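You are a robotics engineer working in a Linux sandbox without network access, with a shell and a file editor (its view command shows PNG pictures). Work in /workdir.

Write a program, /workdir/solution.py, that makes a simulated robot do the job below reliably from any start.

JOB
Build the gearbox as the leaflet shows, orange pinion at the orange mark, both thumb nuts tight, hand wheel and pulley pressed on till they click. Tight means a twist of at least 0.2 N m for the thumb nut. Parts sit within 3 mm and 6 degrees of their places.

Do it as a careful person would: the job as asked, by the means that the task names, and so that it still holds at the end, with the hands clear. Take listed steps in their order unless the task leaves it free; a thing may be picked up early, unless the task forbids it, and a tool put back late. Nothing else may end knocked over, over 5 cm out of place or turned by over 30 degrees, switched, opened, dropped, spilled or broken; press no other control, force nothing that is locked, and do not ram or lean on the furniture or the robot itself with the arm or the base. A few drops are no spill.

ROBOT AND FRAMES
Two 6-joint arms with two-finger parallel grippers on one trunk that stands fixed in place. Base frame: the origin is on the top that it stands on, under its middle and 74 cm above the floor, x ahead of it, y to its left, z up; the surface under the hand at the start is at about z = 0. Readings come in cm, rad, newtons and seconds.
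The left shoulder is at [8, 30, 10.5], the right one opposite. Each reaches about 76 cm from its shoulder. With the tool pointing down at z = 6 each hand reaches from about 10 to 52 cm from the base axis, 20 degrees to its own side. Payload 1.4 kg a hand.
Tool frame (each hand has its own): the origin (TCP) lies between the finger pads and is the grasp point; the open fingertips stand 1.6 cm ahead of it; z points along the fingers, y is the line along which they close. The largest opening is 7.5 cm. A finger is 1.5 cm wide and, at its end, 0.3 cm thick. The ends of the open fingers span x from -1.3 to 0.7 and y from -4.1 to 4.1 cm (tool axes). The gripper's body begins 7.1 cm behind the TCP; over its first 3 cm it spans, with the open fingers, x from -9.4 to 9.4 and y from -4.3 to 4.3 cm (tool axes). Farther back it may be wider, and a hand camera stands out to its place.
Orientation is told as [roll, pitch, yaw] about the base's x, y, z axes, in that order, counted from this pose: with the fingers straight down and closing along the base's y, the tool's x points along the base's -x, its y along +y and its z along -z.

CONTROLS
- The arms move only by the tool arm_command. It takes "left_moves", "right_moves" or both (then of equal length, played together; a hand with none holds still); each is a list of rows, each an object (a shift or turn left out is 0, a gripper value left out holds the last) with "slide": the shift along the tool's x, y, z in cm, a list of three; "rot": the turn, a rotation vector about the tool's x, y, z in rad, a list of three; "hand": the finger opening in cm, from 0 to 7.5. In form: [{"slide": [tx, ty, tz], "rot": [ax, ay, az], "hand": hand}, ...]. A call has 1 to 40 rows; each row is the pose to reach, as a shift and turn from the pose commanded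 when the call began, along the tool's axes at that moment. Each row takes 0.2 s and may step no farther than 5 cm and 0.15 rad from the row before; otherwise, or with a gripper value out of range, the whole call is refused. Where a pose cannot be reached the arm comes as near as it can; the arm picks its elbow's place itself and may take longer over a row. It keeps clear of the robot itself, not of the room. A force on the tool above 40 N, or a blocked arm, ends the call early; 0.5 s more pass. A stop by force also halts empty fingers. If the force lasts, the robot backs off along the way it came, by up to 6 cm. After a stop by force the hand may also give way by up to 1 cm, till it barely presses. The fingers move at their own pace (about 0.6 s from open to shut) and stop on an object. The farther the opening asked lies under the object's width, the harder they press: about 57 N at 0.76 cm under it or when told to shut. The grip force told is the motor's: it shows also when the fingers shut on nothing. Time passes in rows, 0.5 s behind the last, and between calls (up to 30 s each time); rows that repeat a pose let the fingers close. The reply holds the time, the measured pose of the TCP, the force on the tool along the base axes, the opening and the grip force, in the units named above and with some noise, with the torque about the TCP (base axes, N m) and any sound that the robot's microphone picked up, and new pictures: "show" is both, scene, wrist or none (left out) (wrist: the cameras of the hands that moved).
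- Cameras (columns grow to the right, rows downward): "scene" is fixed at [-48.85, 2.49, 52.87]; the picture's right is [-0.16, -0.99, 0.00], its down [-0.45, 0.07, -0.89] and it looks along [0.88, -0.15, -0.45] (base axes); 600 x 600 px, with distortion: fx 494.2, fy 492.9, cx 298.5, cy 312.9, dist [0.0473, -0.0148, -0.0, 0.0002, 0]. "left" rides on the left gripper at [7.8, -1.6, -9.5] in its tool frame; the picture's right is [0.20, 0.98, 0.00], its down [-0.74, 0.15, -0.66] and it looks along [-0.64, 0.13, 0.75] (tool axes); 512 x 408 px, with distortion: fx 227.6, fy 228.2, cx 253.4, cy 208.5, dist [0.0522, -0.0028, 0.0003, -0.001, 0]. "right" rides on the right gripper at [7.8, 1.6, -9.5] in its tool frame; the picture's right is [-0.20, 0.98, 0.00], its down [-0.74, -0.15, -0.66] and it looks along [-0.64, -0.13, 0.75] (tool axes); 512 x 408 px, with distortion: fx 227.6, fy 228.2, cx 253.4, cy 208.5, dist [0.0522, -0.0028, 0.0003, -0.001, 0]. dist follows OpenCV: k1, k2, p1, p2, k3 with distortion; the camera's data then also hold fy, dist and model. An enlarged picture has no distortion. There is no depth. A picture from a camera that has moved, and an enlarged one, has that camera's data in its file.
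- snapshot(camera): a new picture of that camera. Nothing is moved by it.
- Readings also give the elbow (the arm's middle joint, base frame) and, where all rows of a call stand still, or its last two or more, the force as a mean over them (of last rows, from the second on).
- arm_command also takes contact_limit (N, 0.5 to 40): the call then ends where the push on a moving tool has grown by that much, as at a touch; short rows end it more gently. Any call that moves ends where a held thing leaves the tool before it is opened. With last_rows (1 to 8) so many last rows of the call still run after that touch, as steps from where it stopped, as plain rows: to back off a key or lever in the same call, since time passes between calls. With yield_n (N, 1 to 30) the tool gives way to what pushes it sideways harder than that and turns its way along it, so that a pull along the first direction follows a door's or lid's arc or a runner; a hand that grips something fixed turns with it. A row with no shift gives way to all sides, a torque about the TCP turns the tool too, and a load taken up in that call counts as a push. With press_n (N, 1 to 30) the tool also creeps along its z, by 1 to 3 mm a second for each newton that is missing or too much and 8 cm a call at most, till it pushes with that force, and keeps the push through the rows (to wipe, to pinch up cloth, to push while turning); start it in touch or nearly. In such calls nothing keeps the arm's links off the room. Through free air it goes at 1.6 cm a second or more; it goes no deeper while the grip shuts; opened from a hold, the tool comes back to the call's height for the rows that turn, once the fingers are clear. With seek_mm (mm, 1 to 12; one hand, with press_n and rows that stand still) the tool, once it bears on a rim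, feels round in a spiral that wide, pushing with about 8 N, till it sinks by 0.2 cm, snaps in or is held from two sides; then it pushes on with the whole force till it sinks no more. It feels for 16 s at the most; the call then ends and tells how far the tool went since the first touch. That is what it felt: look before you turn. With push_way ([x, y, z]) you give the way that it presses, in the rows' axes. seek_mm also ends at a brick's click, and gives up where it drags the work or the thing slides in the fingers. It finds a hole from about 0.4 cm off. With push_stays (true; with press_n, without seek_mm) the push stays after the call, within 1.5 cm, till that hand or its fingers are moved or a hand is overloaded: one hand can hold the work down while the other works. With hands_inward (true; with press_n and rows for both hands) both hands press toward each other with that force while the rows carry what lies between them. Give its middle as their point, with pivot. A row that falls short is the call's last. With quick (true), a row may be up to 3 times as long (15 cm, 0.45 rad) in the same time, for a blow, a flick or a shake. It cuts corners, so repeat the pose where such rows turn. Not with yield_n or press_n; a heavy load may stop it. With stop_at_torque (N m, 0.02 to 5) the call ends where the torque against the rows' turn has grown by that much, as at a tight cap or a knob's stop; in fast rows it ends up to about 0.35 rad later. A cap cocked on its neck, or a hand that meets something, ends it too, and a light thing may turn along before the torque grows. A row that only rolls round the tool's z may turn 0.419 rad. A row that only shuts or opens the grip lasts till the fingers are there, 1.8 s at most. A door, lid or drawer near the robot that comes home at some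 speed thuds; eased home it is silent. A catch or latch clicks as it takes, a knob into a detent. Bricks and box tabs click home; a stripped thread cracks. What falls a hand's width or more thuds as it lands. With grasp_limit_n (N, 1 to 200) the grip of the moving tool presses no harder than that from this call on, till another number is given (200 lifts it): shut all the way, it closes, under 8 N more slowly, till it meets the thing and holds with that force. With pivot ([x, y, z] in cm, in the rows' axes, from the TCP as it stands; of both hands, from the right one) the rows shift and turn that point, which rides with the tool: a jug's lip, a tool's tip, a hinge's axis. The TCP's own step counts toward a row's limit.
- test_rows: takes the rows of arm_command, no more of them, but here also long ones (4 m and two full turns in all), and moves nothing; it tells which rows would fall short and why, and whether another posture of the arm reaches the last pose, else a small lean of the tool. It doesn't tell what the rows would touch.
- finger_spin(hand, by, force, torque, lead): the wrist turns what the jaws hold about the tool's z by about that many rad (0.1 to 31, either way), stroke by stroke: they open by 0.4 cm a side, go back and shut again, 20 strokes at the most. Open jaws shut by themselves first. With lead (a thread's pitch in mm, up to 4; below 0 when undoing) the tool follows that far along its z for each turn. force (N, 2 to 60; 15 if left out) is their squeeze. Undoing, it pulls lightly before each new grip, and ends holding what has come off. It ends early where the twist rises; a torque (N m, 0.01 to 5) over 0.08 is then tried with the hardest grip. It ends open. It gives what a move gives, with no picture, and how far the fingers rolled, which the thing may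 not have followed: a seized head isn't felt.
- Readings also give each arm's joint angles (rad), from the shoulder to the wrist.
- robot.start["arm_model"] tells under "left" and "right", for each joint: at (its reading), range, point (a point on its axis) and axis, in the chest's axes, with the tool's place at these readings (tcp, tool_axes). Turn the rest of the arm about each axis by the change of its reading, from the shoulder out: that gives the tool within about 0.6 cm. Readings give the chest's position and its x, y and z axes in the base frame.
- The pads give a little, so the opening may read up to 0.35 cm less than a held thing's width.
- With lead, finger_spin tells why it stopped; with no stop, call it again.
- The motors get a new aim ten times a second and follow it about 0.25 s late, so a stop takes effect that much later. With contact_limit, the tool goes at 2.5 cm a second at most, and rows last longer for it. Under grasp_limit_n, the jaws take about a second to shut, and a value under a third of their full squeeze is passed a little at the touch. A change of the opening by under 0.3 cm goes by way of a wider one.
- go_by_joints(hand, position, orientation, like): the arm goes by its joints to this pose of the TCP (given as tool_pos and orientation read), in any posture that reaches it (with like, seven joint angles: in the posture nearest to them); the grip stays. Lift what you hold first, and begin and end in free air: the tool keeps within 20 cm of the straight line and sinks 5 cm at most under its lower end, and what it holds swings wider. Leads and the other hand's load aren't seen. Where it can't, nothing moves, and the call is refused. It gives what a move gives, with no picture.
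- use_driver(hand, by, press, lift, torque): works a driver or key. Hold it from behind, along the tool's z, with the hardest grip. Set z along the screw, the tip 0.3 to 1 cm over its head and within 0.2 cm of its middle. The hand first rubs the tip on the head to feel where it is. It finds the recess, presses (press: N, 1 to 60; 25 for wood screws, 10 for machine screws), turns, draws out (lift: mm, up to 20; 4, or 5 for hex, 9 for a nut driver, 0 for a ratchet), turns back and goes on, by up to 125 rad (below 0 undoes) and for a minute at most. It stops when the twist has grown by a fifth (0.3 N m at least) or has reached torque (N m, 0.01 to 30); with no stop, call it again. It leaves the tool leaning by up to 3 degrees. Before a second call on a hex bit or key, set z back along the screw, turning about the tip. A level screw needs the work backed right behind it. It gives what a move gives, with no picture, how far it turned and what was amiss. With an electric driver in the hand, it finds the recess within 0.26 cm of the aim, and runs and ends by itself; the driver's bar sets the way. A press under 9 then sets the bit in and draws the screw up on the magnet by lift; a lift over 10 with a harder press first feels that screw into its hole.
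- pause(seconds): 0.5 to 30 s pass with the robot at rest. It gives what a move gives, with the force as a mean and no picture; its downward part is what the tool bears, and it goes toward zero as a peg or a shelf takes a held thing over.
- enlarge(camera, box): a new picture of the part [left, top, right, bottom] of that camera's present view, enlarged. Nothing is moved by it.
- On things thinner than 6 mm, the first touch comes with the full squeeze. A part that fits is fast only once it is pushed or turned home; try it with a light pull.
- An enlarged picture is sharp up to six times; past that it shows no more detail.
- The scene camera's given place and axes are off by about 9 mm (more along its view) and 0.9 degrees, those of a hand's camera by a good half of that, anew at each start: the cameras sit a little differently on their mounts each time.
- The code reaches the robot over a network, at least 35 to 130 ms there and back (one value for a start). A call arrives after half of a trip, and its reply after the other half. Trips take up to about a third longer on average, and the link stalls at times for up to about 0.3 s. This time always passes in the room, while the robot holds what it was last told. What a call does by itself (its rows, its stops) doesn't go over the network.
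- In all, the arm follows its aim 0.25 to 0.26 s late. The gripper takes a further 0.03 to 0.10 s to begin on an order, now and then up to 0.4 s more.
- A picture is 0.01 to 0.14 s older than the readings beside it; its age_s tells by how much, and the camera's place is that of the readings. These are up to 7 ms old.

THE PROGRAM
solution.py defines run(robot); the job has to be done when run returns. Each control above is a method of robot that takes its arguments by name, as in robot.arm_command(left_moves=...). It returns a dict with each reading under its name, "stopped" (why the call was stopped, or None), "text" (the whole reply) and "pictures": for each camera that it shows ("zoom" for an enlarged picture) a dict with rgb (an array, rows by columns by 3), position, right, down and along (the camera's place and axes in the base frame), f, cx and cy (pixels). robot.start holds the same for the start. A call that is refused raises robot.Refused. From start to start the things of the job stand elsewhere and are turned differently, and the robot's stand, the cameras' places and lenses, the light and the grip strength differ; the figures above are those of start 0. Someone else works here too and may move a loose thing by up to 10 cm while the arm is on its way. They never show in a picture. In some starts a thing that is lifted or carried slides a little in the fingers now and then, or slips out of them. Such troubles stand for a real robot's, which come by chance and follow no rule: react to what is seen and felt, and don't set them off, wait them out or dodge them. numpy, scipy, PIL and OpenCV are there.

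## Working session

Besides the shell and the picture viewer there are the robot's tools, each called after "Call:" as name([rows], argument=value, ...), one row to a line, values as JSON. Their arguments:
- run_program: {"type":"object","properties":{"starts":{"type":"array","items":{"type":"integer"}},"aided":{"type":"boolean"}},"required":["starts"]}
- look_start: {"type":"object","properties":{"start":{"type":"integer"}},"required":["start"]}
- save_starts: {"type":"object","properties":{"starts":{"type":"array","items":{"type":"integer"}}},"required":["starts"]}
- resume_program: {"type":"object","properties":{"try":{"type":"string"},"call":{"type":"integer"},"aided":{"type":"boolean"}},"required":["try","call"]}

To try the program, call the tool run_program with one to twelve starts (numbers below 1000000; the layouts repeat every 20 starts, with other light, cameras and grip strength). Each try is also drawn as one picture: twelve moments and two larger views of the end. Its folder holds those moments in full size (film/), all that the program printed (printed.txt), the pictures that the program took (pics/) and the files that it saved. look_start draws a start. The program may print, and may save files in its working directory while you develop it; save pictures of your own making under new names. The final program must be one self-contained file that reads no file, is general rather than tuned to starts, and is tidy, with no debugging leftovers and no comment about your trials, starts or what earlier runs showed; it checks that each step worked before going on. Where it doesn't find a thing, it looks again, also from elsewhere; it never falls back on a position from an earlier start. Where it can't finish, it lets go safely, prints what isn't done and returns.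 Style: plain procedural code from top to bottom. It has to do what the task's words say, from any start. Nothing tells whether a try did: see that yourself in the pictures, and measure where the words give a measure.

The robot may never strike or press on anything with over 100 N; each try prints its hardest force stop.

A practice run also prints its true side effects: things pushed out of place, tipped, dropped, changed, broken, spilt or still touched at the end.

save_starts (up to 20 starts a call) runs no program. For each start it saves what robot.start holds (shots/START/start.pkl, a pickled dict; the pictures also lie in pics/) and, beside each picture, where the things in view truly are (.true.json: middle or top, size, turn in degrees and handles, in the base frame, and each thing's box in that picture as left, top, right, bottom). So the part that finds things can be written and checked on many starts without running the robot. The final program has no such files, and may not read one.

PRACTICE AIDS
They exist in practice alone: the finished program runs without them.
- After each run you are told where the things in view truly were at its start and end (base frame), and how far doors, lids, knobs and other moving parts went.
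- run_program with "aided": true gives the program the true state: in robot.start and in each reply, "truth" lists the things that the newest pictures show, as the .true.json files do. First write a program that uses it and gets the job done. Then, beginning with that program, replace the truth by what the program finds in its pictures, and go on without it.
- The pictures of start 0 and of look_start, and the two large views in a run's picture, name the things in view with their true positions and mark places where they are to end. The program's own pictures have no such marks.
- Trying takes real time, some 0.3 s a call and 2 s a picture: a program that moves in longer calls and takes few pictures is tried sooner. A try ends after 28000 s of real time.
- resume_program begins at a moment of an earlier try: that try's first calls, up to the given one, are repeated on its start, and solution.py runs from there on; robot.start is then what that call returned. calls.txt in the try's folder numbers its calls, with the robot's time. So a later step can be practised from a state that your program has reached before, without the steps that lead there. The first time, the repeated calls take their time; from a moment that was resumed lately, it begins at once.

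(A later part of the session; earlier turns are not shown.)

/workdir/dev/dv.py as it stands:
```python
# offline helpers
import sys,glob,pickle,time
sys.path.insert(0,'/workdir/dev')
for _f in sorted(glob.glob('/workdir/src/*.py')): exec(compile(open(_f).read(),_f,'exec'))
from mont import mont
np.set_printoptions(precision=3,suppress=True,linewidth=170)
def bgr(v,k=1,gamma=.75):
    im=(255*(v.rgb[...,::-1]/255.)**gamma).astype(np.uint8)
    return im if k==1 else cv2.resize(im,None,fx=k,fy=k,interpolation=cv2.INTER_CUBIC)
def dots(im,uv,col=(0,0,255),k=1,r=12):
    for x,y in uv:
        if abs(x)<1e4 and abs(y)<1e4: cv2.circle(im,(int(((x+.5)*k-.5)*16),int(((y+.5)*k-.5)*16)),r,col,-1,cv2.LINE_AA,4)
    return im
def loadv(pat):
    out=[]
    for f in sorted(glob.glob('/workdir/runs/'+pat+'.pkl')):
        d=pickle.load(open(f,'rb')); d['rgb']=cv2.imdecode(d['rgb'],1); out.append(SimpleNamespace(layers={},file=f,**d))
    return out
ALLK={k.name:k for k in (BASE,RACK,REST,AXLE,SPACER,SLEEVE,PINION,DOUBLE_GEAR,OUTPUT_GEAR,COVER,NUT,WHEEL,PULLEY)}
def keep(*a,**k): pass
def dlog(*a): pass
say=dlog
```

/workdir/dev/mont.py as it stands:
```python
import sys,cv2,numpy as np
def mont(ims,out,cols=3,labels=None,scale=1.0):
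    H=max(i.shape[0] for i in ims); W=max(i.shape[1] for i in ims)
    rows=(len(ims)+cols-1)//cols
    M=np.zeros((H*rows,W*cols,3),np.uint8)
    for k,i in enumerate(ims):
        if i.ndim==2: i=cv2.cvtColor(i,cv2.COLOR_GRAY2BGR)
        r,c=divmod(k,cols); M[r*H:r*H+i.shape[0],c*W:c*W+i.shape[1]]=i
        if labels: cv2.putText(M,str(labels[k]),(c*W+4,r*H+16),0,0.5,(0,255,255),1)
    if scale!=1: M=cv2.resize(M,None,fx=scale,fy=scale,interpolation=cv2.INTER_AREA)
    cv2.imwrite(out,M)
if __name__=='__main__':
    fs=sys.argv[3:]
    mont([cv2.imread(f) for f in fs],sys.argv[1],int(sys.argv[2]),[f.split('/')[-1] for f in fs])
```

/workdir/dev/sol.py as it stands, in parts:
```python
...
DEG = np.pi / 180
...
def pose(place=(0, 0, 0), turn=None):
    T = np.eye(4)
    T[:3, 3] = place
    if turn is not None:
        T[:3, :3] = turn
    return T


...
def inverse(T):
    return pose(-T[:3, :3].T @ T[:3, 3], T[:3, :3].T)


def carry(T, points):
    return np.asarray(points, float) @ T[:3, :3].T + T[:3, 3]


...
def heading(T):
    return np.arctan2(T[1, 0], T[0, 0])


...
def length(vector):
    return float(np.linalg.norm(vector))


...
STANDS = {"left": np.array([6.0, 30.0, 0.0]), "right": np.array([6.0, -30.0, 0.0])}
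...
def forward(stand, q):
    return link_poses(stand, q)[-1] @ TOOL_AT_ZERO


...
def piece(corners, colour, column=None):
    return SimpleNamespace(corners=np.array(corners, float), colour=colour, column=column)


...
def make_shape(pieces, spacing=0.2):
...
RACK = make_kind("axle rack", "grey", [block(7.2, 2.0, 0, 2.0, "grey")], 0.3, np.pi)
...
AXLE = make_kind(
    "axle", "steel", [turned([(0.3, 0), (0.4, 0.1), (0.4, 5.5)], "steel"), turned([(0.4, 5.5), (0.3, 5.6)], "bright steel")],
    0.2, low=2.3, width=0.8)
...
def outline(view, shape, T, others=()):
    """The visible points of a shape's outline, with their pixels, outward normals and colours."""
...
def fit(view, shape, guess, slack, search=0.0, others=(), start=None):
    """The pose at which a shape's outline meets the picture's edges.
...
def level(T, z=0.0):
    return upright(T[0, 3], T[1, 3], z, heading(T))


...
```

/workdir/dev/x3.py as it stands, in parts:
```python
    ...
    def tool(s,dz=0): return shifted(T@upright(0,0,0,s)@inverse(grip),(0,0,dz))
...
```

Call:
run_program(starts=[71,72,73,74,75,77,78,79])

```text
start 71: the program ran to its end; ended at 1696 s after 1033 calls; force stops 1, the hardest at 40 N; side effects: none; picture: runs/027_start71/film.png
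truly, at the start (base frame, cm): gearbox base middle [30.5, 7.0, 3.7], turned -90.0 degrees; steel axle middle [40.8, 34.2, 3.2], turned -99.0 degrees; steel axle middle [40.3, 30.6, 3.2], turned -99.0 degrees; steel axle middle [39.7, 27.1, 3.2], turned -99.0 degrees; steel axle middle [39.2, 23.5, 3.2], turned -99.0 degrees; short spacer middle [18.8, 29.0, 0.6], turned -81.0 degrees; short spacer middle [39.1, 18.2, 0.6], turned 31.0 degrees; short spacer middle [38.4, 11.5, 0.6], turned 49.0 degrees; short spacer middle [17.6, 18.9, 0.6], turned 154.0 degrees; pillar sleeve middle [44.6, 39.7, 2.0], turned 71.0 degrees; pillar sleeve middle [34.3, 39.9, 2.0], turned 163.0 degrees; input pinion middle [27.1, -9.5, 2.8], turned 1.0 degrees; double gear middle [37.1, -10.9, 1.2], turned -100.0 degrees; double gear middle [38.6, -21.0, 1.2], turned -82.0 degrees; acrylic cover middle [44.3, 6.4, 1.9], turned -90.0 degrees; thumb nut middle [44.6, -9.3, 0.7], turned 17.0 degrees
truly, at the end (base frame, cm): gearbox base middle [30.4, 7.1, 3.7], turned -91.0 degrees; steel axle middle [30.5, 12.5, 3.2], turned -147.0 degrees; steel axle middle [30.4, 8.9, 3.2], turned -161.0 degrees; steel axle middle [30.4, 5.2, 3.2], turned -161.0 degrees; steel axle middle [30.3, 1.6, 3.2], turned -121.0 degrees; short spacer middle [30.4, 8.9, 4.8], turned 180.0 degrees; short spacer middle [30.3, 1.6, 2.4], turned -19.0 degrees; short spacer middle [30.3, 1.6, 3.6], turned -10.0 degrees; pillar sleeve middle [30.6, 17.3, 3.4], turned 82.0 degrees; pillar sleeve middle [30.2, -3.1, 3.4], turned 71.0 degrees; input pinion middle [30.5, 12.6, 4.6], turned -80.0 degrees; double gear middle [30.4, 8.9, 3.0], turned 7.0 degrees; acrylic cover middle [30.4, 7.1, 5.7], turned -91.0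 degrees; thumb nut middle [30.6, 17.3, 6.6], turned 5.0 degrees; hand wheel middle [30.5, 12.6, 7.8], turned 84.0 degrees; axis driver middle [28.0, -42.3, 2.0], turned -90.0 degrees
[259 429s] ! double gear on axle 2: the double gear is not where it was
[440 714s] ! cover: the cover is not home
[710 1161s] ! thumb nut 2: the thumb nut is not where it was
[732 1200s] ! thumb nut 2: the arm did not arrive
The gearbox is built.
[1033 1696s] cpu 90

start 72: the program ran to its end; ended at 1140 s after 650 calls; force stops 0; side effects: none; picture: runs/027_start72/film.png
truly, at the start (base frame, cm): gearbox base middle [27.6, -24.4, 3.7], turned 44.0 degrees; steel axle middle [17.8, 12.6, 3.2], turned -52.0 degrees; steel axle middle [20.0, 9.8, 3.2], turned -52.0 degrees; steel axle middle [22.3, 7.0, 3.2], turned -52.0 degrees; steel axle middle [24.5, 4.2, 3.2], turned -52.0 degrees; short spacer middle [14.0, 17.4, 0.6], turned -7.0 degrees; short spacer middle [3.3, -12.3, 0.6], turned -44.0 degrees; short spacer middle [9.0, 10.9, 0.6], turned -138.0 degrees; short spacer middle [21.2, -16.3, 0.6], turned 111.0 degrees; pillar sleeve middle [15.3, -19.6, 2.0], turned 118.0 degrees; pillar sleeve middle [20.1, -6.6, 2.0], turned 81.0 degrees; input pinion middle [35.2, -34.8, 2.8], turned 82.0 degrees; double gear middle [38.5, -27.7, 1.2], turned 134.0 degrees; double gear middle [44.0, -36.8, 1.2], turned -137.0 degrees; output gear middle [39.1, -49.0, 1.6], turned -107.0 degrees; acrylic cover middle [38.1, -8.0, 1.9], turned -45.0 degrees
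truly, at the end (base frame, cm): gearbox base middle [27.6, -24.5, 3.7], turned 44.0 degrees; steel axle middle [26.2, -25.7, 3.2], turned -107.0 degrees; steel axle middle [28.9, -23.2, 3.2], turned -103.0 degrees; short spacer middle [26.3, -25.7, 4.8], turned 28.0 degrees; short spacer middle [31.6, -20.7, 2.4], turned -38.0 degrees; short spacer middle [31.6, -20.7, 3.6], turned -123.0 degrees; short spacer middle [28.8, -23.2, 2.4], turned 114.0 degrees; pillar sleeve middle [35.0, -17.4, 3.4], turned 132.0 degrees; input pinion middle [23.6, -28.2, 4.6], turned 138.0 degrees; double gear middle [28.8, -23.2, 4.2], turned 159.0 degrees; double gear middle [26.3, -25.7, 3.0], turned -94.0 degrees; output gear middle [31.6, -20.7, 5.8], turned -77.0 degrees; acrylic cover middle [31.4, -21.0, 7.6], turned -137.0 degrees; thumb nut middle [50.6, -21.1, 0.7], turned 67.0 degrees; thumb nut middle [57.5, -32.9, 0.7], turned -136.0 degrees; hand wheel middle [70.5, -29.3, 1.6], turned -161.0 degrees
[71 131s] short left row 9 of 14 aim [-126.54    6.     -7.37  -17.15   -1.3   -89.78] other [-79.56 -19.96  23.8   -9.57   0.43 -89.69] tool [-19.12   2.86  20.46] gap 7.5 body 6.2 apart 20.6
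[72 132s] short left row 1 of 6 aim [-127.      2.54   -1.38  -17.9    -1.56  -89.65] other [-79.56 -19.96  23.78  -9.55   0.43 -89.69] tool [-18.04   4.65  19.25] gap 7.5 body 6.0 apart 21.3
[73 133s] short left row 1 of 8 aim [-127.38   -1.13    0.11  -18.06   -1.64  -89.59] other [-79.56 -20.01  23.82  -9.59   0.43 -89.69] tool [-17.6    5.58  20.5 ] gap 7.5 body 6.2 apart 22.0
[74 135s] short left row 6 of 23 aim [-121.85  -17.61   22.85  -23.      5.88  -64.58] other [-79.6  -19.97  23.74  -9.56   0.43 -89.73] tool [-11.65  12.31  16.41] gap 7.5 body 5.5 apart 23.2
[82 155s] short left row 5 of 21 aim [-126.2   -17.15   16.38  -30.17    1.31  -27.85] other [-79.71 -19.99  23.62  -9.65   0.42 -89.83] tool [-12.28   9.15  19.49] gap 7.5 body 4.1 apart 23.5
[83 156s] short left row 1 of 20 aim [-136.54    7.04    5.65  -48.82    1.15    4.15] other [-79.71 -19.98  23.59  -9.62   0.42 -89.83] tool [-23.83   1.76  15.17] gap 7.5 body 13.9 apart 26.7
[212 393s] short right row 19 of 22 aim [ 78.39  36.14 -18.55 -19.4   -1.37  41.51] other [-15.06 -20.79  18.95  -9.33  -0.15   1.25] tool [10.84 10.05  6.09] gap 3.1 body 2.9 apart 2.4
[212 393s] ! lower spacer on axle 4: the arm did not arrive
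[253 473s] short right row 3 of 15 aim [ 75.    29.76 -10.47 -24.55   2.61  46.96] other [-14.94 -21.74  17.22 -10.38   0.22  -0.04] tool [13.84  8.73  6.66] gap 1.5 body 3.4 apart 2.9
[254 476s] ! upper spacer on axle 4: the arm did not arrive
[338 600s] ! spacer on axle 2: there is no clear way
[342 611s] ! spacer on axle 2: there is no clear way
[447 785s] ! cover: the hand was stopped: stopped in row 5 (right hand): the held thing left the tool; the commanded pose is now the measured one
[482 851s] ! cover: the cover is not home
[505 890s] ! cover: the cover is not home
[527 929s] ! cover: the cover is not home
[549 966s] ! cover: the cover is not home
[572 1006s] ! cover: the cover is not home
[594 1045s] ! cover: the base is not where it was
[622 1092s] ! cover: the base is not where it was
[646 1134s] ! cover: the cover is not home
Stopped: cover: the cover is not home
Not done: cover, thumb nut 1, thumb nut 2, pulley, hand wheel
[650 1140s] cpu 118

start 73: the program ran to its end; ended at 311 s after 160 calls; force stops 0; side effects: gb rack tipped; picture: runs/027_start73/film.png
truly, at the start (base frame, cm): gearbox base middle [19.3, -19.0, 3.7], turned 177.0 degrees; steel axle middle [46.0, 15.5, 3.2], turned -85.0 degrees; steel axle middle [46.3, 11.9, 3.2], turned -85.0 degrees; steel axle middle [46.7, 8.3, 3.2], turned -85.0 degrees; steel axle middle [47.0, 4.7, 3.2], turned -85.0 degrees; short spacer middle [33.3, -10.9, 0.6], turned -56.0 degrees; short spacer middle [26.4, 15.5, 0.6], turned -178.0 degrees; short spacer middle [39.8, 10.9, 0.6], turned -147.0 degrees; short spacer middle [25.0, 6.5, 0.6], turned 84.0 degrees; pillar sleeve middle [59.5, 21.1, 2.0], turned 80.0 degrees; pillar sleeve middle [34.2, -6.5, 2.0],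 turned -112.0 degrees; input pinion middle [35.3, -17.6, 2.8], turned 15.0 degrees; double gear middle [31.0, -32.4, 1.2], turned -75.0 degrees; double gear middle [32.6, -44.6, 1.2], turned -117.0 degrees; output gear middle [13.6, -38.9, 1.6], turned -130.0 degrees; acrylic cover middle [43.3, -10.7, 1.9], turned -89.0 degrees
truly, at the end (base frame, cm): gearbox base middle [19.3, -19.0, 3.7], turned 177.0 degrees; steel axle middle [52.0, 15.3, 0.4], turned -99.0 degrees; steel axle middle [50.9, 11.9, 0.4], turned -95.0 degrees; steel axle middle [49.5, 8.1, 0.4], turned -94.0 degrees; steel axle middle [43.6, 4.0, 1.2], turned -143.0 degrees; short spacer middle [33.3, -10.9, 0.6], turned -56.0 degrees; short spacer middle [26.4, 15.5, 0.6], turned -178.0 degrees; short spacer middle [39.8, 10.9, 0.6], turned -147.0 degrees; short spacer middle [25.0, 6.5, 0.6], turned 84.0 degrees; pillar sleeve middle [59.5, 21.1, 2.0], turned 80.0 degrees; pillar sleeve middle [34.2, -6.5, 2.0], turned -112.0 degrees; input pinion middle [35.3, -17.6, 2.8], turned 15.0 degrees; double gear middle [31.0, -32.4, 1.2], turned -75.0 degrees; double gear middle [32.6, -44.6, 1.2], turned -117.0 degrees; output gear middle [13.6, -38.9, 1.6], turned -130.0 degrees; acrylic cover middle [43.3, -10.7, 1.9], turned -89.0 degrees
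[71 131s] ! axle 1: the axle is not where it was
[83 156s] ! axle 1: a pose is out of reach
[95 187s] ! axle 1: the fingers do not get round the axle
[104 205s] ! axle 1: the axle is not where it was
[115 226s] ! axle 1: the axle is not where it was
[124 242s] ! axle 1: the axle is not where it was
[135 265s] ! axle 1: the axle is not where it was
[145 281s] ! axle 1: the axle is not where it was
[156 304s] ! axle 1: the axle is not where it was
Stopped: axle 1: the axle is not where it was
Not done: axle 1, axle 2, axle 3, axle 4, spacer on axle 3, lower spacer on axle 4, upper spacer on axle 4, pinion, double gear on axle 2, double gear on axle 3, spacer on axle 2, output gear, sleeve 1, sleeve 2, cover, thumb nut 1, thumb nut 2, pulley, hand wheel
[160 311s] cpu 57

start 74: the program ran to its end; ended at 1796 s after 1030 calls; force stops 0; side effects: none; picture: runs/027_start74/film.png
truly, at the start (base frame, cm): gearbox base middle [23.3, -3.8, 3.7], turned 176.0 degrees; steel axle middle [49.1, 29.1, 3.2], turned -103.0 degrees; steel axle middle [48.3, 25.6, 3.2], turned -103.0 degrees; steel axle middle [47.5, 22.1, 3.2], turned -103.0 degrees; steel axle middle [46.7, 18.6, 3.2], turned -103.0 degrees; short spacer middle [29.5, 5.9, 0.6], turned 172.0 degrees; short spacer middle [34.1, 8.4, 0.6], turned 10.0 degrees; short spacer middle [11.5, 16.9, 0.6], turned -76.0 degrees; short spacer middle [32.0, 15.0, 0.6], turned -103.0 degrees; pillar sleeve middle [41.1, 18.6, 2.0], turned -130.0 degrees; pillar sleeve middle [49.1, 12.0, 2.0], turned 25.0 degrees; input pinion middle [23.7, -25.8, 2.8], turned 39.0 degrees; double gear middle [30.1, -15.7, 1.2], turned 157.0 degrees; double gear middle [40.4, -35.7, 1.2], turned -63.0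 degrees; output gear middle [32.3, -25.2, 1.6], turned 74.0 degrees; acrylic cover middle [44.0, -3.0, 1.9], turned -90.0 degrees
truly, at the end (base frame, cm): gearbox base middle [23.4, -3.9, 3.7], turned 176.0 degrees; steel axle middle [28.8, -4.3, 3.2], turned 172.0 degrees; steel axle middle [25.2, -4.1, 3.2], turned 153.0 degrees; steel axle middle [21.6, -3.8, 3.2], turned 127.0 degrees; steel axle middle [17.9, -3.6, 3.2], turned 164.0 degrees; short spacer middle [25.2, -4.1, 4.8], turned -51.0 degrees; pillar sleeve middle [33.5, -4.7, 3.4], turned -166.0 degrees; pillar sleeve middle [13.2, -3.2, 3.4], turned -59.0 degrees; input pinion middle [28.8, -4.3, 4.6], turned 47.0 degrees; double gear middle [21.6, -3.8, 4.2], turned 144.0 degrees; double gear middle [25.2, -4.1, 3.0], turned -59.0 degrees; output gear middle [17.9, -3.6, 5.8], turned 132.0 degrees; acrylic cover middle [23.4, -3.9, 5.7], turned 176.0 degrees; thumb nut middle [33.5, -4.6, 6.6], turned -40.0 degrees; thumb nut middle [13.2, -3.2, 6.6], turned -20.0 degrees; hand wheel middle [28.8, -4.3, 7.8], turned 129.0 degrees
[123 234s] ! axle 3: the fingers do not get round the axle
[135 254s] ! axle 3: the fingers do not get round the axle
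[1003 1751s] ! hand wheel: the fingers do not get round the hand wheel
The gearbox is built.
[1030 1796s] cpu 95

start 75: the program ran to its end; ended at 2045 s after 1215 calls; force stops 0; side effects: none; picture: runs/027_start75/film.png
truly, at the start (base frame, cm): gearbox base middle [33.5, -11.1, 3.7], turned -83.0 degrees; steel axle middle [41.3, 20.8, 3.2], turned -79.0 degrees; steel axle middle [42.0, 17.3, 3.2], turned -79.0 degrees; steel axle middle [42.7, 13.8, 3.2], turned -79.0 degrees; steel axle middle [43.4, 10.3, 3.2], turned -79.0 degrees; short spacer middle [35.9, 28.7, 0.6], turned 57.0 degrees; short spacer middle [48.8, 8.6, 0.6], turned 105.0 degrees; short spacer middle [43.5, 2.8, 0.6], turned -50.0 degrees; pillar sleeve middle [20.9, -3.4, 2.0], turned -165.0 degrees; pillar sleeve middle [22.8, -10.6, 2.0], turned 1.0 degrees; input pinion middle [23.1, -18.6, 2.8], turned 72.0 degrees; double gear middle [31.4, -29.5, 1.2], turned 158.0 degrees; double gear middle [45.7, -41.6, 1.2], turned -77.0 degrees; output gear middle [32.2, -38.2, 1.6], turned -157.0 degrees; acrylic cover middle [45.6, -13.8, 1.9], turned -99.0 degrees; thumb nut middle [41.3, -29.2, 0.7], turned -82.0 degrees
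truly, at the end (base frame, cm): gearbox base middle [33.7, -11.7, 3.7], turned -82.0 degrees; steel axle middle [33.9, -13.5, 3.2], turned -114.0 degrees; steel axle middle [34.4, -17.1, 3.2], turned -115.0 degrees; steel axle middle [33.5, -9.9, 3.2], turned -94.0 degrees; steel axle middle [33.0, -6.3, 3.2], turned -94.0 degrees; short spacer middle [34.0, -13.5, 2.4], turned -25.0 degrees; short spacer middle [27.3, -7.5, 0.6], turned 7.0 degrees; short spacer middle [34.4, -17.1, 3.6], turned 122.0 degrees; short spacer middle [34.5, -17.1, 2.4], turned 167.0 degrees; pillar sleeve middle [32.3, -1.6, 3.4], turned -167.0 degrees; pillar sleeve middle [35.1, -21.8, 3.4], turned -90.0 degrees; input pinion middle [33.0, -6.3, 4.6], turned 117.0 degrees; double gear middle [33.5, -9.9, 3.0], turned -106.0 degrees; double gear middle [33.9, -13.5, 4.2], turned 3.0 degrees; output gear middle [34.4, -17.1, 5.8], turned -125.0 degrees; acrylic cover middle [33.7, -11.7, 5.7], turned -82.0 degrees
w 1 of 20 aim [-131.05   14.85  -10.89  -17.49   13.01   70.31] other [-60.31 -21.68  25.   -10.31  -0.28 -89.9 ] tool [-18.69   1.21  16.11] gap 7.5 body 3.3 apart 18.7
[79 158s] short left row 1 of 26 aim [-131.05   15.51  -11.28  -17.53   13.37   70.02] other [-60.28 -21.67  25.02 -10.34  -0.27 -89.87] tool [-18.89   1.14  15.89] gap 7.5 body 3.5 apart 18.9
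[80 159s] short left row 1 of 26 aim [-122.91  -28.32   22.42  -13.63    6.33   61.28] other [-60.29 -21.69  25.03 -10.33  -0.29 -90.  ] tool [-2.85 12.65 18.56] gap 7.5 body 5.7 apart 26.9
[81 161s] short left row 1 of 24 aim [-131.64   15.68  -11.33  -17.6    12.9    70.01] other [-60.29 -21.69  25.03 -10.33  -0.29 -90.  ] tool [-19.13   1.26  15.82] gap 7.5 body 3.8 apart 19.1
[82 162s] short left row 1 of 23 aim [-132.16    0.5    16.56  -21.93  -11.98  -60.43] other [-60.27 -21.68  25.03 -10.33  -0.28 -89.97] tool [-12.56   9.94  10.89] gap 7.5 body 4.6 apart 26.8
[83 163s] short left row 4 of 23 aim [-57.51 -14.5   22.45  -7.34  -9.25  -8.41] other [-60.27 -21.68  25.03 -10.33  -0.28 -89.97] tool [16.25 17.7  14.74] gap 7.5 body 3.4 apart 24.2
[88 175s] short left row 15 of 17 aim [-131.09   21.93  -26.7    -6.85    0.49   -7.09] other [-80.31 -22.69  24.74  -9.45   0.42  -0.77] tool [-18.4    3.06  18.59] gap 7.5 body 10.0 apart 25.7
[89 176s] short left row 1 of 17 aim [-129.05   18.4   -21.99   -7.51    0.51  -21.81] other [-80.33 -22.72  24.78  -9.46   0.41  -0.8 ] tool [-17.45   3.92  18.72] gap 7.5 body 9.3 apart 24.3
[92 179s] short left row 1 of 21 aim [-132.25   24.58  -28.99   -4.18   -0.29   -6.22] other [-60.63 -20.2    1.71 -10.74  -0.87   0.39] tool [-18.64   3.46  17.96] gap 7.5 body 9.1 apart 26.1
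[93 180s] short left row 1 of 11 aim [-131.93   23.43  -27.21   -4.34   -0.28   -3.01] other [-60.64 -20.18   1.67 -10.71  -0.91   0.33] tool [-17.89   3.62  17.92] gap 7.5 body 8.9 apart 25.9
[94 181s] short left row 1 of 21 aim [-132.23   25.43  -29.49   -4.19   -0.31   -6.37] other [-60.53 -20.18   1.64 -10.69  -0.85   0.43] tool [-18.81   3.26  17.65] gap 7.5 body 9.2 apart 26.2
[243 433s] slid spacer [-1.78 -0.93 -7.  ] [-0.03  8.39]
[277 482s] slid spacer [ 0.62  0.12 -0.37] [0.06 3.16]
[508 865s] ! output gear: the output gear does not go in
[566 946s] ! output gear: the output gear does not go in
[1177 1974s] ! hand wheel: the fingers do not get round the hand wheel
[1189 1998s] ! hand wheel: the fingers do not get round the hand wheel
The gearbox is built.
[1215 2044s] cpu 99

start 77: the program ran to its end; ended at 419 s after 221 calls; force stops 0; side effects: none; picture: runs/027_start77/film.png
truly, at the start (base frame, cm): gearbox base middle [24.7, -6.9, 3.7], turned -158.0 degrees; steel axle middle [43.4, 16.3, 3.2], turned -92.0 degrees; steel axle middle [43.3, 12.7, 3.2], turned -92.0 degrees; steel axle middle [43.2, 9.1, 3.2], turned -92.0 degrees; steel axle middle [43.0, 5.5, 3.2], turned -92.0 degrees; short spacer middle [34.7, 9.9, 0.6], turned 27.0 degrees; short spacer middle [40.3, -7.2, 0.6], turned 85.0 degrees; short spacer middle [49.3, 8.4, 0.6], turned 140.0 degrees; short spacer middle [48.5, 23.4, 0.6], turned -57.0 degrees; pillar sleeve middle [49.3, 31.2, 2.0], turned 114.0 degrees; input pinion middle [27.8, -28.7, 2.8], turned 68.0 degrees; double gear middle [35.2, -27.5, 1.2], turned -93.0 degrees; double gear middle [33.2, -35.2, 1.2], turned -13.0 degrees; output gear middle [18.8, -28.5, 1.6], turned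 -20.0 degrees; acrylic cover middle [47.7, -9.6, 1.9], turned -92.0 degrees; thumb nut middle [49.9, -30.4, 0.7], turned -18.0 degrees
truly, at the end (base frame, cm): gearbox base middle [24.7, -6.9, 3.7], turned -158.0 degrees; steel axle middle [19.6, -8.9, 3.2], turned -67.0 degrees; steel axle middle [29.7, -4.9, 3.2], turned -71.0 degrees; steel axle middle [26.3, -6.2, 3.2], turned -79.0 degrees; steel axle middle [23.0, -7.6, 3.2], turned -177.0 degrees; short spacer middle [23.0, -7.6, 2.4], turned 30.0 degrees; short spacer middle [40.3, -7.2, 0.6], turned 85.0 degrees; short spacer middle [19.6, -8.9, 2.4], turned 52.0 degrees; short spacer middle [48.5, 23.4, 0.6], turned -57.0 degrees; pillar sleeve middle [49.3, 31.2, 2.0], turned 114.0 degrees; input pinion middle [27.8, -28.7, 2.8], turned 68.0 degrees; double gear middle [35.2, -27.5, 1.2], turned -93.0 degrees; double gear middle [33.2, -35.2, 1.2], turned -13.0 degrees; output gear middle [18.8, -28.5, 1.6], turned -20.0 degrees; acrylic cover middle [47.7, -9.6, 1.9], turned -92.0 degrees; thumb nut middle [49.9, -30.4, 0.7], turned -18.0 degrees
[68 135s] ! axle 1: the axle is not where it was
Stopped: no hand can bring a spacer to its place
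Not done: upper spacer on axle 4, pinion, double gear on axle 2, double gear on axle 3, spacer on axle 2, output gear, sleeve 1, sleeve 2, cover, thumb nut 1, thumb nut 2, pulley, hand wheel
[221 419s] cpu 60

start 78: the program ran to its end; ended at 1690 s after 1006 calls; force stops 0; side effects: none; picture: runs/027_start78/film.png
truly, at the start (base frame, cm): gearbox base middle [22.1, -3.6, 3.7], turned -34.0 degrees; steel axle middle [41.2, 26.9, 3.2], turned -92.0 degrees; steel axle middle [41.0, 23.3, 3.2], turned -92.0 degrees; steel axle middle [40.9, 19.7, 3.2], turned -92.0 degrees; steel axle middle [40.7, 16.1, 3.2], turned -92.0 degrees; short spacer middle [35.6, 26.2, 0.6], turned 97.0 degrees; short spacer middle [39.4, 31.9, 0.6], turned 142.0 degrees; pillar sleeve middle [43.4, 34.6, 2.0], turned -115.0 degrees; pillar sleeve middle [47.0, 24.0, 2.0], turned 129.0 degrees; input pinion middle [24.1, -20.7, 2.8], turned -93.0 degrees; double gear middle [39.1, -19.0, 1.2], turned -119.0 degrees; double gear middle [38.4, -30.9, 1.2], turned -14.0 degrees; output gear middle [23.9, -31.3, 1.6], turned 74.0 degrees; acrylic cover middle [44.2, -1.4, 1.9], turned -88.0 degrees; thumb nut middle [47.9, -16.5, 0.7], turned 149.0 degrees; thumb nut middle [46.7, -24.1, 0.7], turned 133.0 degrees
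truly, at the end (base frame, cm): gearbox base middle [22.0, -3.7, 3.7], turned -34.0 degrees; steel axle middle [26.5, -6.7, 3.2], turned -135.0 degrees; steel axle middle [23.5, -4.7, 3.2], turned -112.0 degrees; steel axle middle [20.5, -2.6, 3.2], turned -133.0 degrees; steel axle middle [17.5, -0.6, 3.2], turned -113.0 degrees; short spacer middle [26.5, -6.7, 2.4], turned 51.0 degrees; short spacer middle [20.5, -2.6, 4.8], turned 179.0 degrees; pillar sleeve middle [13.5, 2.0, 3.4], turned -158.0 degrees; pillar sleeve middle [30.4, -9.4, 3.4], turned 106.0 degrees; input pinion middle [17.5, -0.6, 4.6], turned 35.0 degrees; double gear middle [23.5, -4.7, 4.2], turned -8.0 degrees; double gear middle [20.5, -2.6, 3.0], turned 126.0 degrees; output gear middle [26.5, -6.8, 5.8], turned 162.0 degrees; acrylic cover middle [22.0, -3.7, 5.7], turned -34.0 degrees; thumb nut middle [30.5, -9.4, 6.6], turned 84.0 degrees; thumb nut middle [13.6, 2.0, 6.6], turned -132.0 degrees
The gearbox is built.
[1006 1690s] cpu 83

start 79: the program ran to its end; ended at 548 s after 326 calls; force stops 0; side effects: none; picture: runs/027_start79/film.png
truly, at the start (base frame, cm): gearbox base middle [27.1, 40.9, 3.7], turned 80.0 degrees; steel axle middle [42.7, 58.5, 3.2], turned -93.0 degrees; steel axle middle [42.4, 51.3, 3.2], turned -93.0 degrees; steel axle middle [42.2, 47.7, 3.2], turned -93.0 degrees; short spacer middle [15.4, 54.2, 0.6], turned -115.0 degrees; short spacer middle [17.1, 48.1, 0.6], turned -126.0 degrees; short spacer middle [28.0, 21.1, 0.6], turned -128.0 degrees; short spacer middle [59.8, 54.3, 0.6], turned -177.0 degrees; pillar sleeve middle [49.6, 71.7, 2.0], turned -133.0 degrees; pillar sleeve middle [42.1, 65.5, 2.0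], turned -55.0 degrees; input pinion middle [16.0, 26.0, 2.8], turned -97.0 degrees; double gear middle [32.7, 13.0, 1.2], turned 107.0 degrees; output gear middle [8.9, 6.6, 1.6], turned 126.0 degrees; acrylic cover middle [41.3, 29.7, 1.9], turned -85.0 degrees; thumb nut middle [34.3, 19.7, 0.7], turned -104.0 degrees; hand wheel middle [42.6, 13.5, 1.6], turned -88.0 degrees
truly, at the end (base frame, cm): gearbox base middle [27.1, 40.9, 3.7], turned 80.0 degrees; steel axle middle [28.1, 46.2, 3.2], turned -70.0 degrees; steel axle middle [25.4, 40.4, 2.0], turned -8.0 degrees; steel axle middle [26.2, 35.5, 3.2], turned 180.0 degrees; steel axle middle [26.8, 39.1, 3.2], turned -89.0 degrees; short spacer middle [15.4, 54.2, 0.6], turned -115.0 degrees; short spacer middle [17.1, 48.1, 0.6], turned -126.0 degrees; short spacer middle [25.5, 42.4, 2.2], turned 174.0 degrees; short spacer middle [59.8, 54.3, 0.6], turned -177.0 degrees; pillar sleeve middle [49.6, 71.7, 2.0], turned -133.0 degrees; pillar sleeve middle [42.1, 65.5, 2.0], turned -55.0 degrees; input pinion middle [16.0, 26.0, 2.8], turned -97.0 degrees; double gear middle [32.7, 13.0, 1.2], turned 107.0 degrees; output gear middle [8.9, 6.6, 1.6], turned 126.0 degrees; acrylic cover middle [41.3, 29.7, 1.9], turned -85.0 degrees; thumb nut middle [34.3, 19.7, 0.7], turned -104.0 degrees
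[70 127s] ! axle 1: the axle is not where it was
[179 304s] slid spacer [-1.63  0.38 -8.73] [-0.04  8.82]
[204 352s] ! spacer on axle 3: the spacer on axle 3 is not home
[216 367s] ! spacer on axle 3: the fingers missed the spacer
[240 412s] ! spacer on axle 3: the spacer on axle 3 is not home
[252 432s] ! spacer on axle 3: the fingers do not get round the spacer
[265 455s] ! spacer on axle 3: the fingers missed the spacer
[277 474s] ! spacer on axle 3: the fingers missed the spacer
[289 490s] ! spacer on axle 3: the fingers missed the spacer
[309 519s] ! spacer on axle 3: the spacer on axle 3 is not home
[321 537s] ! spacer on axle 3: the fingers do not get round the spacer
Stopped: spacer on axle 3: the fingers do not get round the spacer
Not done: spacer on axle 3, lower spacer on axle 4, upper spacer on axle 4, pinion, double gear on axle 2, double gear on axle 3, spacer on axle 2, output gear, sleeve 1, sleeve 2, cover, thumb nut 1, thumb nut 2, pulley, hand wheel
[326 548s] cpu 48
```

```bash
cd /workdir; grep -v '!!' runs/027_start73/dlog.txt | sed 's/array//g' | sed -n '/== axle 1/,$p' | head -48 | cut -c1-140; grep -v '!!' runs/027_start73/dlog.txt | grep -E "calibrated|rack \[" | head -6 | sed 's/array//g'| cut -c1-160
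```

```text
[66 106s] == axle 1 cpu 21
[66 106s] pick axle right cost 1.4 lean 12 [44.5  4.6  0.4]
[69 129s]   rack found 0.19/195 moved mm [16.72  5.2  -0.17]
[71 131s]   rack found 0.10/186 moved mm [21.26 -0.08 -0.37]
[71 131s] ! axle 1: the axle is not where it was
[77 142s] rack [(1.82, ([45.66, 10.19]), 95), (0.43, ([ 71.89, -32.39]), 112)]
[77 142s] pick axle right cost 1.9 lean 18 [46.13  4.81  0.4 ]
[80 152s]   rack found 0.75/404 moved mm [11.43  0.99  3.1 ]
[80 152s]   stand axle found 0.76/91 match 1.00 moved mm [ 0.33  0.02 -0.  ] z 0.66
[83 156s]   rack found 0.80/223 moved mm [2.99 3.08 2.51]
[83 156s]   stand axle found 0.68/90 match 1.00 moved mm [0.22 0.38 0.01] z 0.89
[83 156s] ! axle 1: a pose is out of reach
[87 163s] pick axle right cost 2.0 lean 18 [47.65  5.25  0.89]
[89 171s]   rack found 0.77/166 moved mm [-2.07 -2.63  0.57]
[89 171s]   stand axle found 0.48/42 match 1.00 moved mm [-0.87 -0.59 -0.02] z 0.99
[92 175s]   rack found 0.33/135 moved mm [-1.63  0.28 -1.88]
[92 175s]   stand axle found 0.19/63 match 1.00 moved mm [ 1.54  0.94 -0.02] z 0.82
[94 182s]   near grip, off mm [-29.65  -2.52 -11.28] F [2.9, 0.7, 1.7]
[95 187s]   at grip, off mm [-1.76 -0.06 -5.09] F [-0.9, 0.4, -1.2]
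[95 187s] ! axle 1: the fingers do not get round the axle
[99 194s] pick axle left cost 2.2 lean 24 [46.25 15.74  0.83]
[102 203s]   rack found 0.12/326 moved mm [-11.4    9.51  -3.18]
[104 205s]   rack found 0.13/272 moved mm [  8.14 -21.62   0.69]
[104 205s] ! axle 1: the axle is not where it was
[109 210s] rack [(1.81, ([44.35, 10.23]), 58), (0.48, ([ 77.7 , -47.68]), 122)]
[109 210s] pick axle right cost 1.1 lean 6 [41.42  5.68  0.4 ]
[113 224s]   rack found 0.13/305 moved mm [-10.9   -6.28   0.15]
[115 226s]   rack found 0.13/324 moved mm [-9.09 -5.95  0.63]
[115 226s] ! axle 1: the axle is not where it was
[120 232s] rack [(1.45, ([43.56, 10.57]), 55), (0.59, ([ -1.87, -10.73]), 55)]
[120 232s] pick axle right cost 1.1 lean 12 [40.43  6.15  0.4 ]
[122 241s]   rack found 0.12/300 moved mm [ 10.92 -14.35  -0.84]
[124 242s]   rack found 0.05/349 moved mm [ -4.81 -37.02   0.06]
[124 242s] ! axle 1: the axle is not where it was
[130 253s] rack [(1.84, ([44.33, 10.49]), 60), (0.49, ([ 80.  , -50.37]), 122)]
[130 253s] pick axle right cost 1.2 lean 6 [41.59  5.82  0.4 ]
[133 264s]   rack found 0.11/193 moved mm [17.68  2.46 -0.75]
[135 265s]   rack found 0.11/204 moved mm [21.41  1.67 -0.38]
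[135 265s] ! axle 1: the axle is not where it was
[141 272s] rack [(1.76, ([44.67, 10.4 ]), 55), (1.0, ([ 27.5, -58.5]), 90)]
[141 272s] pick axle right cost 1.3 lean 12 [41.53  5.98  0.4 ]
[143 279s]   rack found 0.11/426 moved mm [-4.17 -7.29 -0.78]
[145 281s]   rack found 0.13/390 moved mm [-15.89 -26.59  -0.32]
[145 281s] ! axle 1: the axle is not where it was
[151 292s] rack [(1.84, ([44.33, 10.49]), 60), (0.5, ([ 79.53, -50.61]), 130)]
[151 292s] pick axle right cost 1.3 lean 12 [41.59  5.82  0.4 ]
[154 302s]   rack found 0.19/250 moved mm [ 7.5  10.94 -0.46]
[156 304s]   rack found 0.10/350 moved mm [-26.02  -0.37  -0.27]
[30 42s] calibrated left True [0] [ 0.33  0.03 -0.14 -2.15  1.81 -2.12] [-0.64  0.32  0.18] [ 19.42 -18.69]
[30 42s] calibrated right True [1 1 0] [-0.16  0.09  0.29  1.98  1.06 -2.43] [ 1.35  0.7  -0.19] [ 19.42 -18.69]
[66 106s] calibrated left True [1 2 1 1 2 2 1 1 2] [ 0.27  0.27 -0.26 -2.55  1.98 -2.55] [-0.78  0.69  0.21] [ 19.3  -18.83]
[66 106s] calibrated right True [3 1 1 1 2 2 2 1 3 1 3] [ 0.05  0.43 -0.36  2.43  1.07 -2.53] [ 1.22  0.41 -0.31] [ 19.3  -18.83]
[66 106s] rack [(1.77, ([44.5, 10. ]), 90), (1.44, ([ 36.31, -64.39]), 92)]
[77 142s] rack [(1.82, ([45.66, 10.19]), 95), (0.43, ([ 71.89, -32.39]), 112)]
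```

```bash
cd /workdir/dev && cat > t_e1.py <<'E'
from dv import *
V=loadv(sys.argv[1]); a,b=int(sys.argv[2]),int(sys.argv[3]); V=V[a:b]; ims=[]
for v in V:
    im=bgr(v)
    if hasattr(v,'things') and len(sys.argv)>6:
        for n,T in v.things:
            if length(T[:2,3]-v.tool[:2,3])<22:
                dots(im,outline(v,ALLK[n].shape,T).pixels[::3])
    ims.append(cv2.resize(im,(512,408)))
mont(ims,'/tmp/a.png',int(sys.argv[4]),[v.file.split('/')[-1][:-4] for v in V],float(sys.argv[5]))
E
python3 t_e1.py '027_start73/v/*stand*' 0 8 4 0.7 1
```

```text
(no output)
```

View /tmp/a.png

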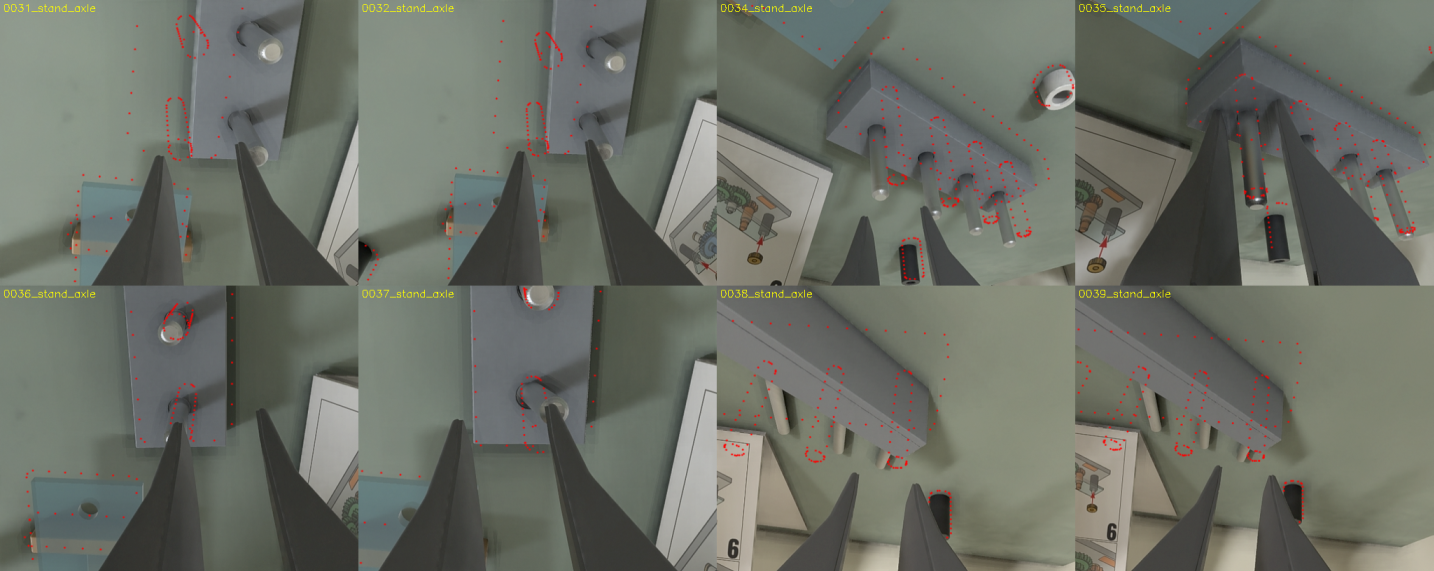

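```bash
cd /workdir/dev && cat > t_e2.py <<'E'
from dv import *
V=loadv('027_start73/v/003[4-7]*'); ims=[]; lab=[]
def rackshape(v):
    R=[T for n,T in v.things if n=='axle rack'][0]
    ax=[inverse(R)@T for n,T in v.things if n=='axle' and length((T-R)[:2,3])<7]
    pieces = [piece(carry(T, part.corners), part.colour, part.column) for T in ax for part in AXLE.shape.pieces]
    return R,make_shape(RACK.shape.pieces + pieces, 0.3)
if __name__=='__main__':
 for zs in (0.1,0.5):
  for v in V:
    R,shape=rackshape(v)
    r=fit(v,shape,R if zs==0.1 else level(R),(0.004,0.004,0.05,1,1,zs),1.9 if 'x' else 0.6)
    print(v.file[-20:],zs,'%.2f/%d'%(r.found,r.points),R[:3,3],r.pose[:3,3],'%.1f'%(heading(r.pose)/DEG),v.q/DEG)
    ims.append(cv2.resize(dots(bgr(v),outline(v,shape,r.pose).pixels[::2]),(512,408))); lab.append(str(zs))
 mont(ims,'/tmp/a.png',4,lab,0.7)
E
python3 t_e2.py
```

```text
/0034_stand_axle.pkl 0.1 0.75/404 [45.662 10.186  0.   ] [46.805 10.284  0.31 ] 95.2 [ 40.625  47.141 -44.043 -29.339  -6.348 -10.725]
/0035_stand_axle.pkl 0.1 0.78/223 [46.805 10.285  0.31 ] [47.102 10.588  0.565] 95.3 [ 39.661  62.73  -62.868 -18.331  -6.781 -11.244]
/0036_stand_axle.pkl 0.1 0.77/166 [47.105 10.593  0.56 ] [46.898 10.33   0.617] 95.0 [ 29.906  59.522 -62.044  -9.546 -19.455 108.152]
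/0037_stand_axle.pkl 0.1 0.43/134 [46.898 10.33   0.617] [46.733 10.439  0.35 ] 95.0 [ 29.449  51.634 -42.773 -17.599 -22.107 107.507]
/0034_stand_axle.pkl 0.5 0.77/402 [45.662 10.186  0.   ] [46.788 10.257  0.338] 95.1 [ 40.625  47.141 -44.043 -29.339  -6.348 -10.725]
/0035_stand_axle.pkl 0.5 0.81/223 [46.805 10.285  0.31 ] [47.059 10.528  0.613] 95.1 [ 39.661  62.73  -62.868 -18.331  -6.781 -11.244]
/0036_stand_axle.pkl 0.5 0.60/167 [47.105 10.593  0.56 ] [46.881 10.338  0.626] 95.1 [ 29.906  59.522 -62.044  -9.546 -19.455 108.152]
/0037_stand_axle.pkl 0.5 0.49/140 [46.898 10.33   0.617] [46.724 10.391  0.245] 95.1 [ 29.449  51.634 -42.773 -17.599 -22.107 107.507]
```

View /tmp/a.png

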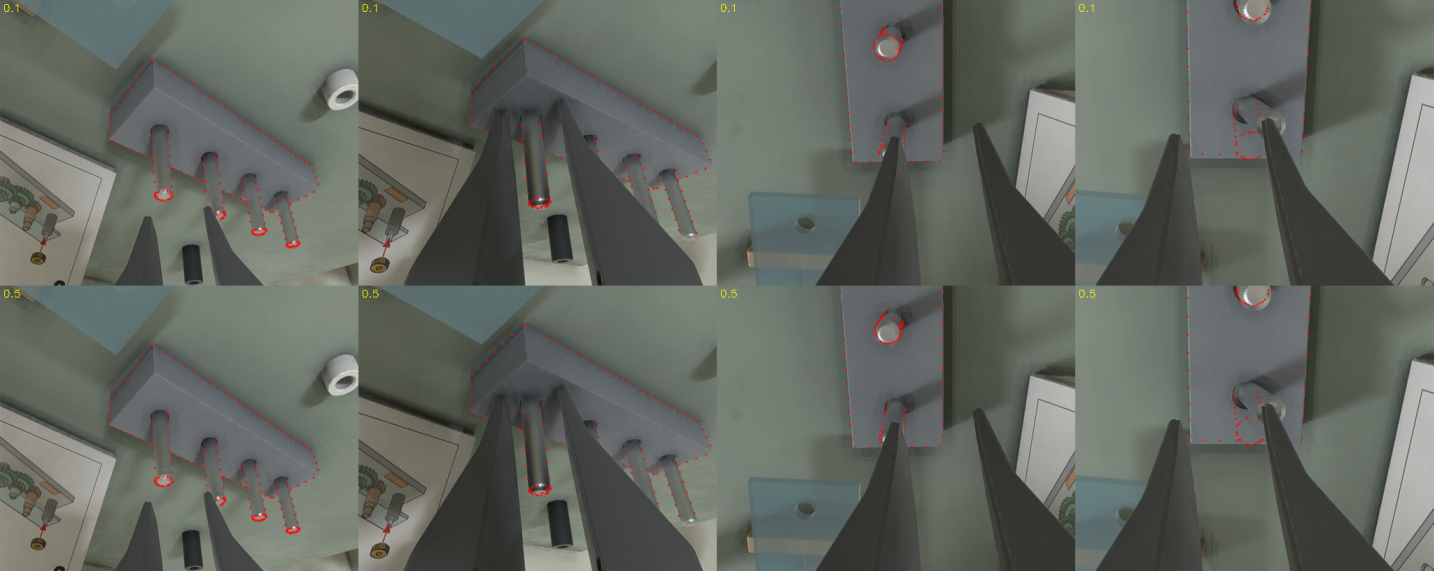

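```bash
cd /workdir && grep '!!' runs/027_start73/dlog.txt | cut -c1-250 | head; python3 - <<'E'
import sys; sys.path.insert(0,'/workdir/dev')
from dv import *
np.set_printoptions(precision=1)
M=np.loadtxt('/workdir/runs/027_start73/moves.txt')
for r in M[(M[:,0]>=79)&(M[:,0]<=97)]:
    q,aim=r[21:27],r[33:39]; S=pose(STANDS['left' if r[1] else 'right'])
    print(int(r[0]),int(r[1]),'q',q/DEG,'aim-q',(aim-q)/DEG,r[27:33],forward(S,q)[:3,3],(forward(S,aim)-forward(S,q))[:3,3])
E
sed -n '88,97p' runs/027_start73/calls.txt | cut -c1-200
```

```text
79 0 q [ 40.6  47.1 -44.  -29.3  -6.3 -10.7] aim-q [ 0.5  1.3 -1.4 -0.4 -0.4 -0.8] [ 1.  1. -1. -1. -1. -1.] [45.5  5.2  9.7] [ 0.1  0.8 -0.3]
81 0 q [ 39.7  51.8 -52.6 -25.5  -6.5 -11.8] aim-q [-0.3  1.3 -2.   1.8 -0.6 -0.4] [-1.  1. -1.  1. -1. -1.] [46.9  5.2  9.7] [-0.  -0.2 -0.3]
82 0 q [ 39.7  62.7 -62.9 -18.3  -6.8 -11.2] aim-q [-0.3  0.9 -3.2  1.6 -0.2  0.5] [-1.  1. -1.  1. -1.  1.] [46.4  5.   4.5] [0.3 0.  0.6]
87 0 q [ 39.9  53.2 -59.2 -21.1  -6.6 -11.2] aim-q [-0.1  0.7  1.4 -0.3 -0.  -0. ] [ 0.  1. -1.  1.  0.  0.] [46.7  5.4 11.5] [-0.1 -0.2 -1.3]
88 0 q [ 29.9  59.5 -62.   -9.5 -19.5 108.2] aim-q [-0.3  0.4 -0.5  3.9 -0.9  0.9] [-1.  1. -1.  1. -1.  1.] [48.8  5.6 10. ] [-1.1 -0.6 -0.3]
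90 0 q [ 29.8  55.6 -54.5  -6.7 -20.  108.4] aim-q [-0.3 -0.4 -1.2 -1.2 -0.4  0.5] [-1. -1.  1.  1. -1.  1.] [46.3  4.1  9.6] [0.8 0.3 1.1]
91 0 q [ 29.4  51.6 -42.8 -17.6 -22.1 107.5] aim-q [ 0.   0.8  1.6 -3.6  1.7 -0. ] [-1. -1.  1. -1. -1. -1.] [46.6  4.6  8.3] [ 0.9  0.1 -1.5]
93 0 q [ 29.2  53.3 -42.  -29.6 -17.1 110.3] aim-q [ 1.5  0.5  2.5  7.1 -2.  -1.2] [ 1.  1.  1. -1.  1.  1.] [51.2  5.4  6.8] [-4.4 -0.3 -2.4]
94 0 q [ 31.3  54.1 -38.6 -17.1 -21.9 107. ] aim-q [-0.6 -2.3  0.3 -5.   1.6  0.7] [ 1. -1.  1.  1. -1. -1.] [43.9  4.9  3.9] [2.3 0.3 1.8]
95 0 q [ 30.5  54.  -40.4 -21.6 -18.4 108.2] aim-q [-0.8 -2.1  0.4 -2.1 -0.8  0.9] [-1. -1. -1. -1.  1.  1.] [47.   4.8  4.7] [1.1 0.  2. ]
88 171.3 s arm_command
89 171.4 s enlarge
90 173.2 s arm_command
91 175.1 s arm_command
92 175.2 s enlarge
93 177.2 s arm_command
94 181.9 s arm_command
95 187.1 s arm_command
96 187.9 s arm_command
97 188.7 s arm_command
```

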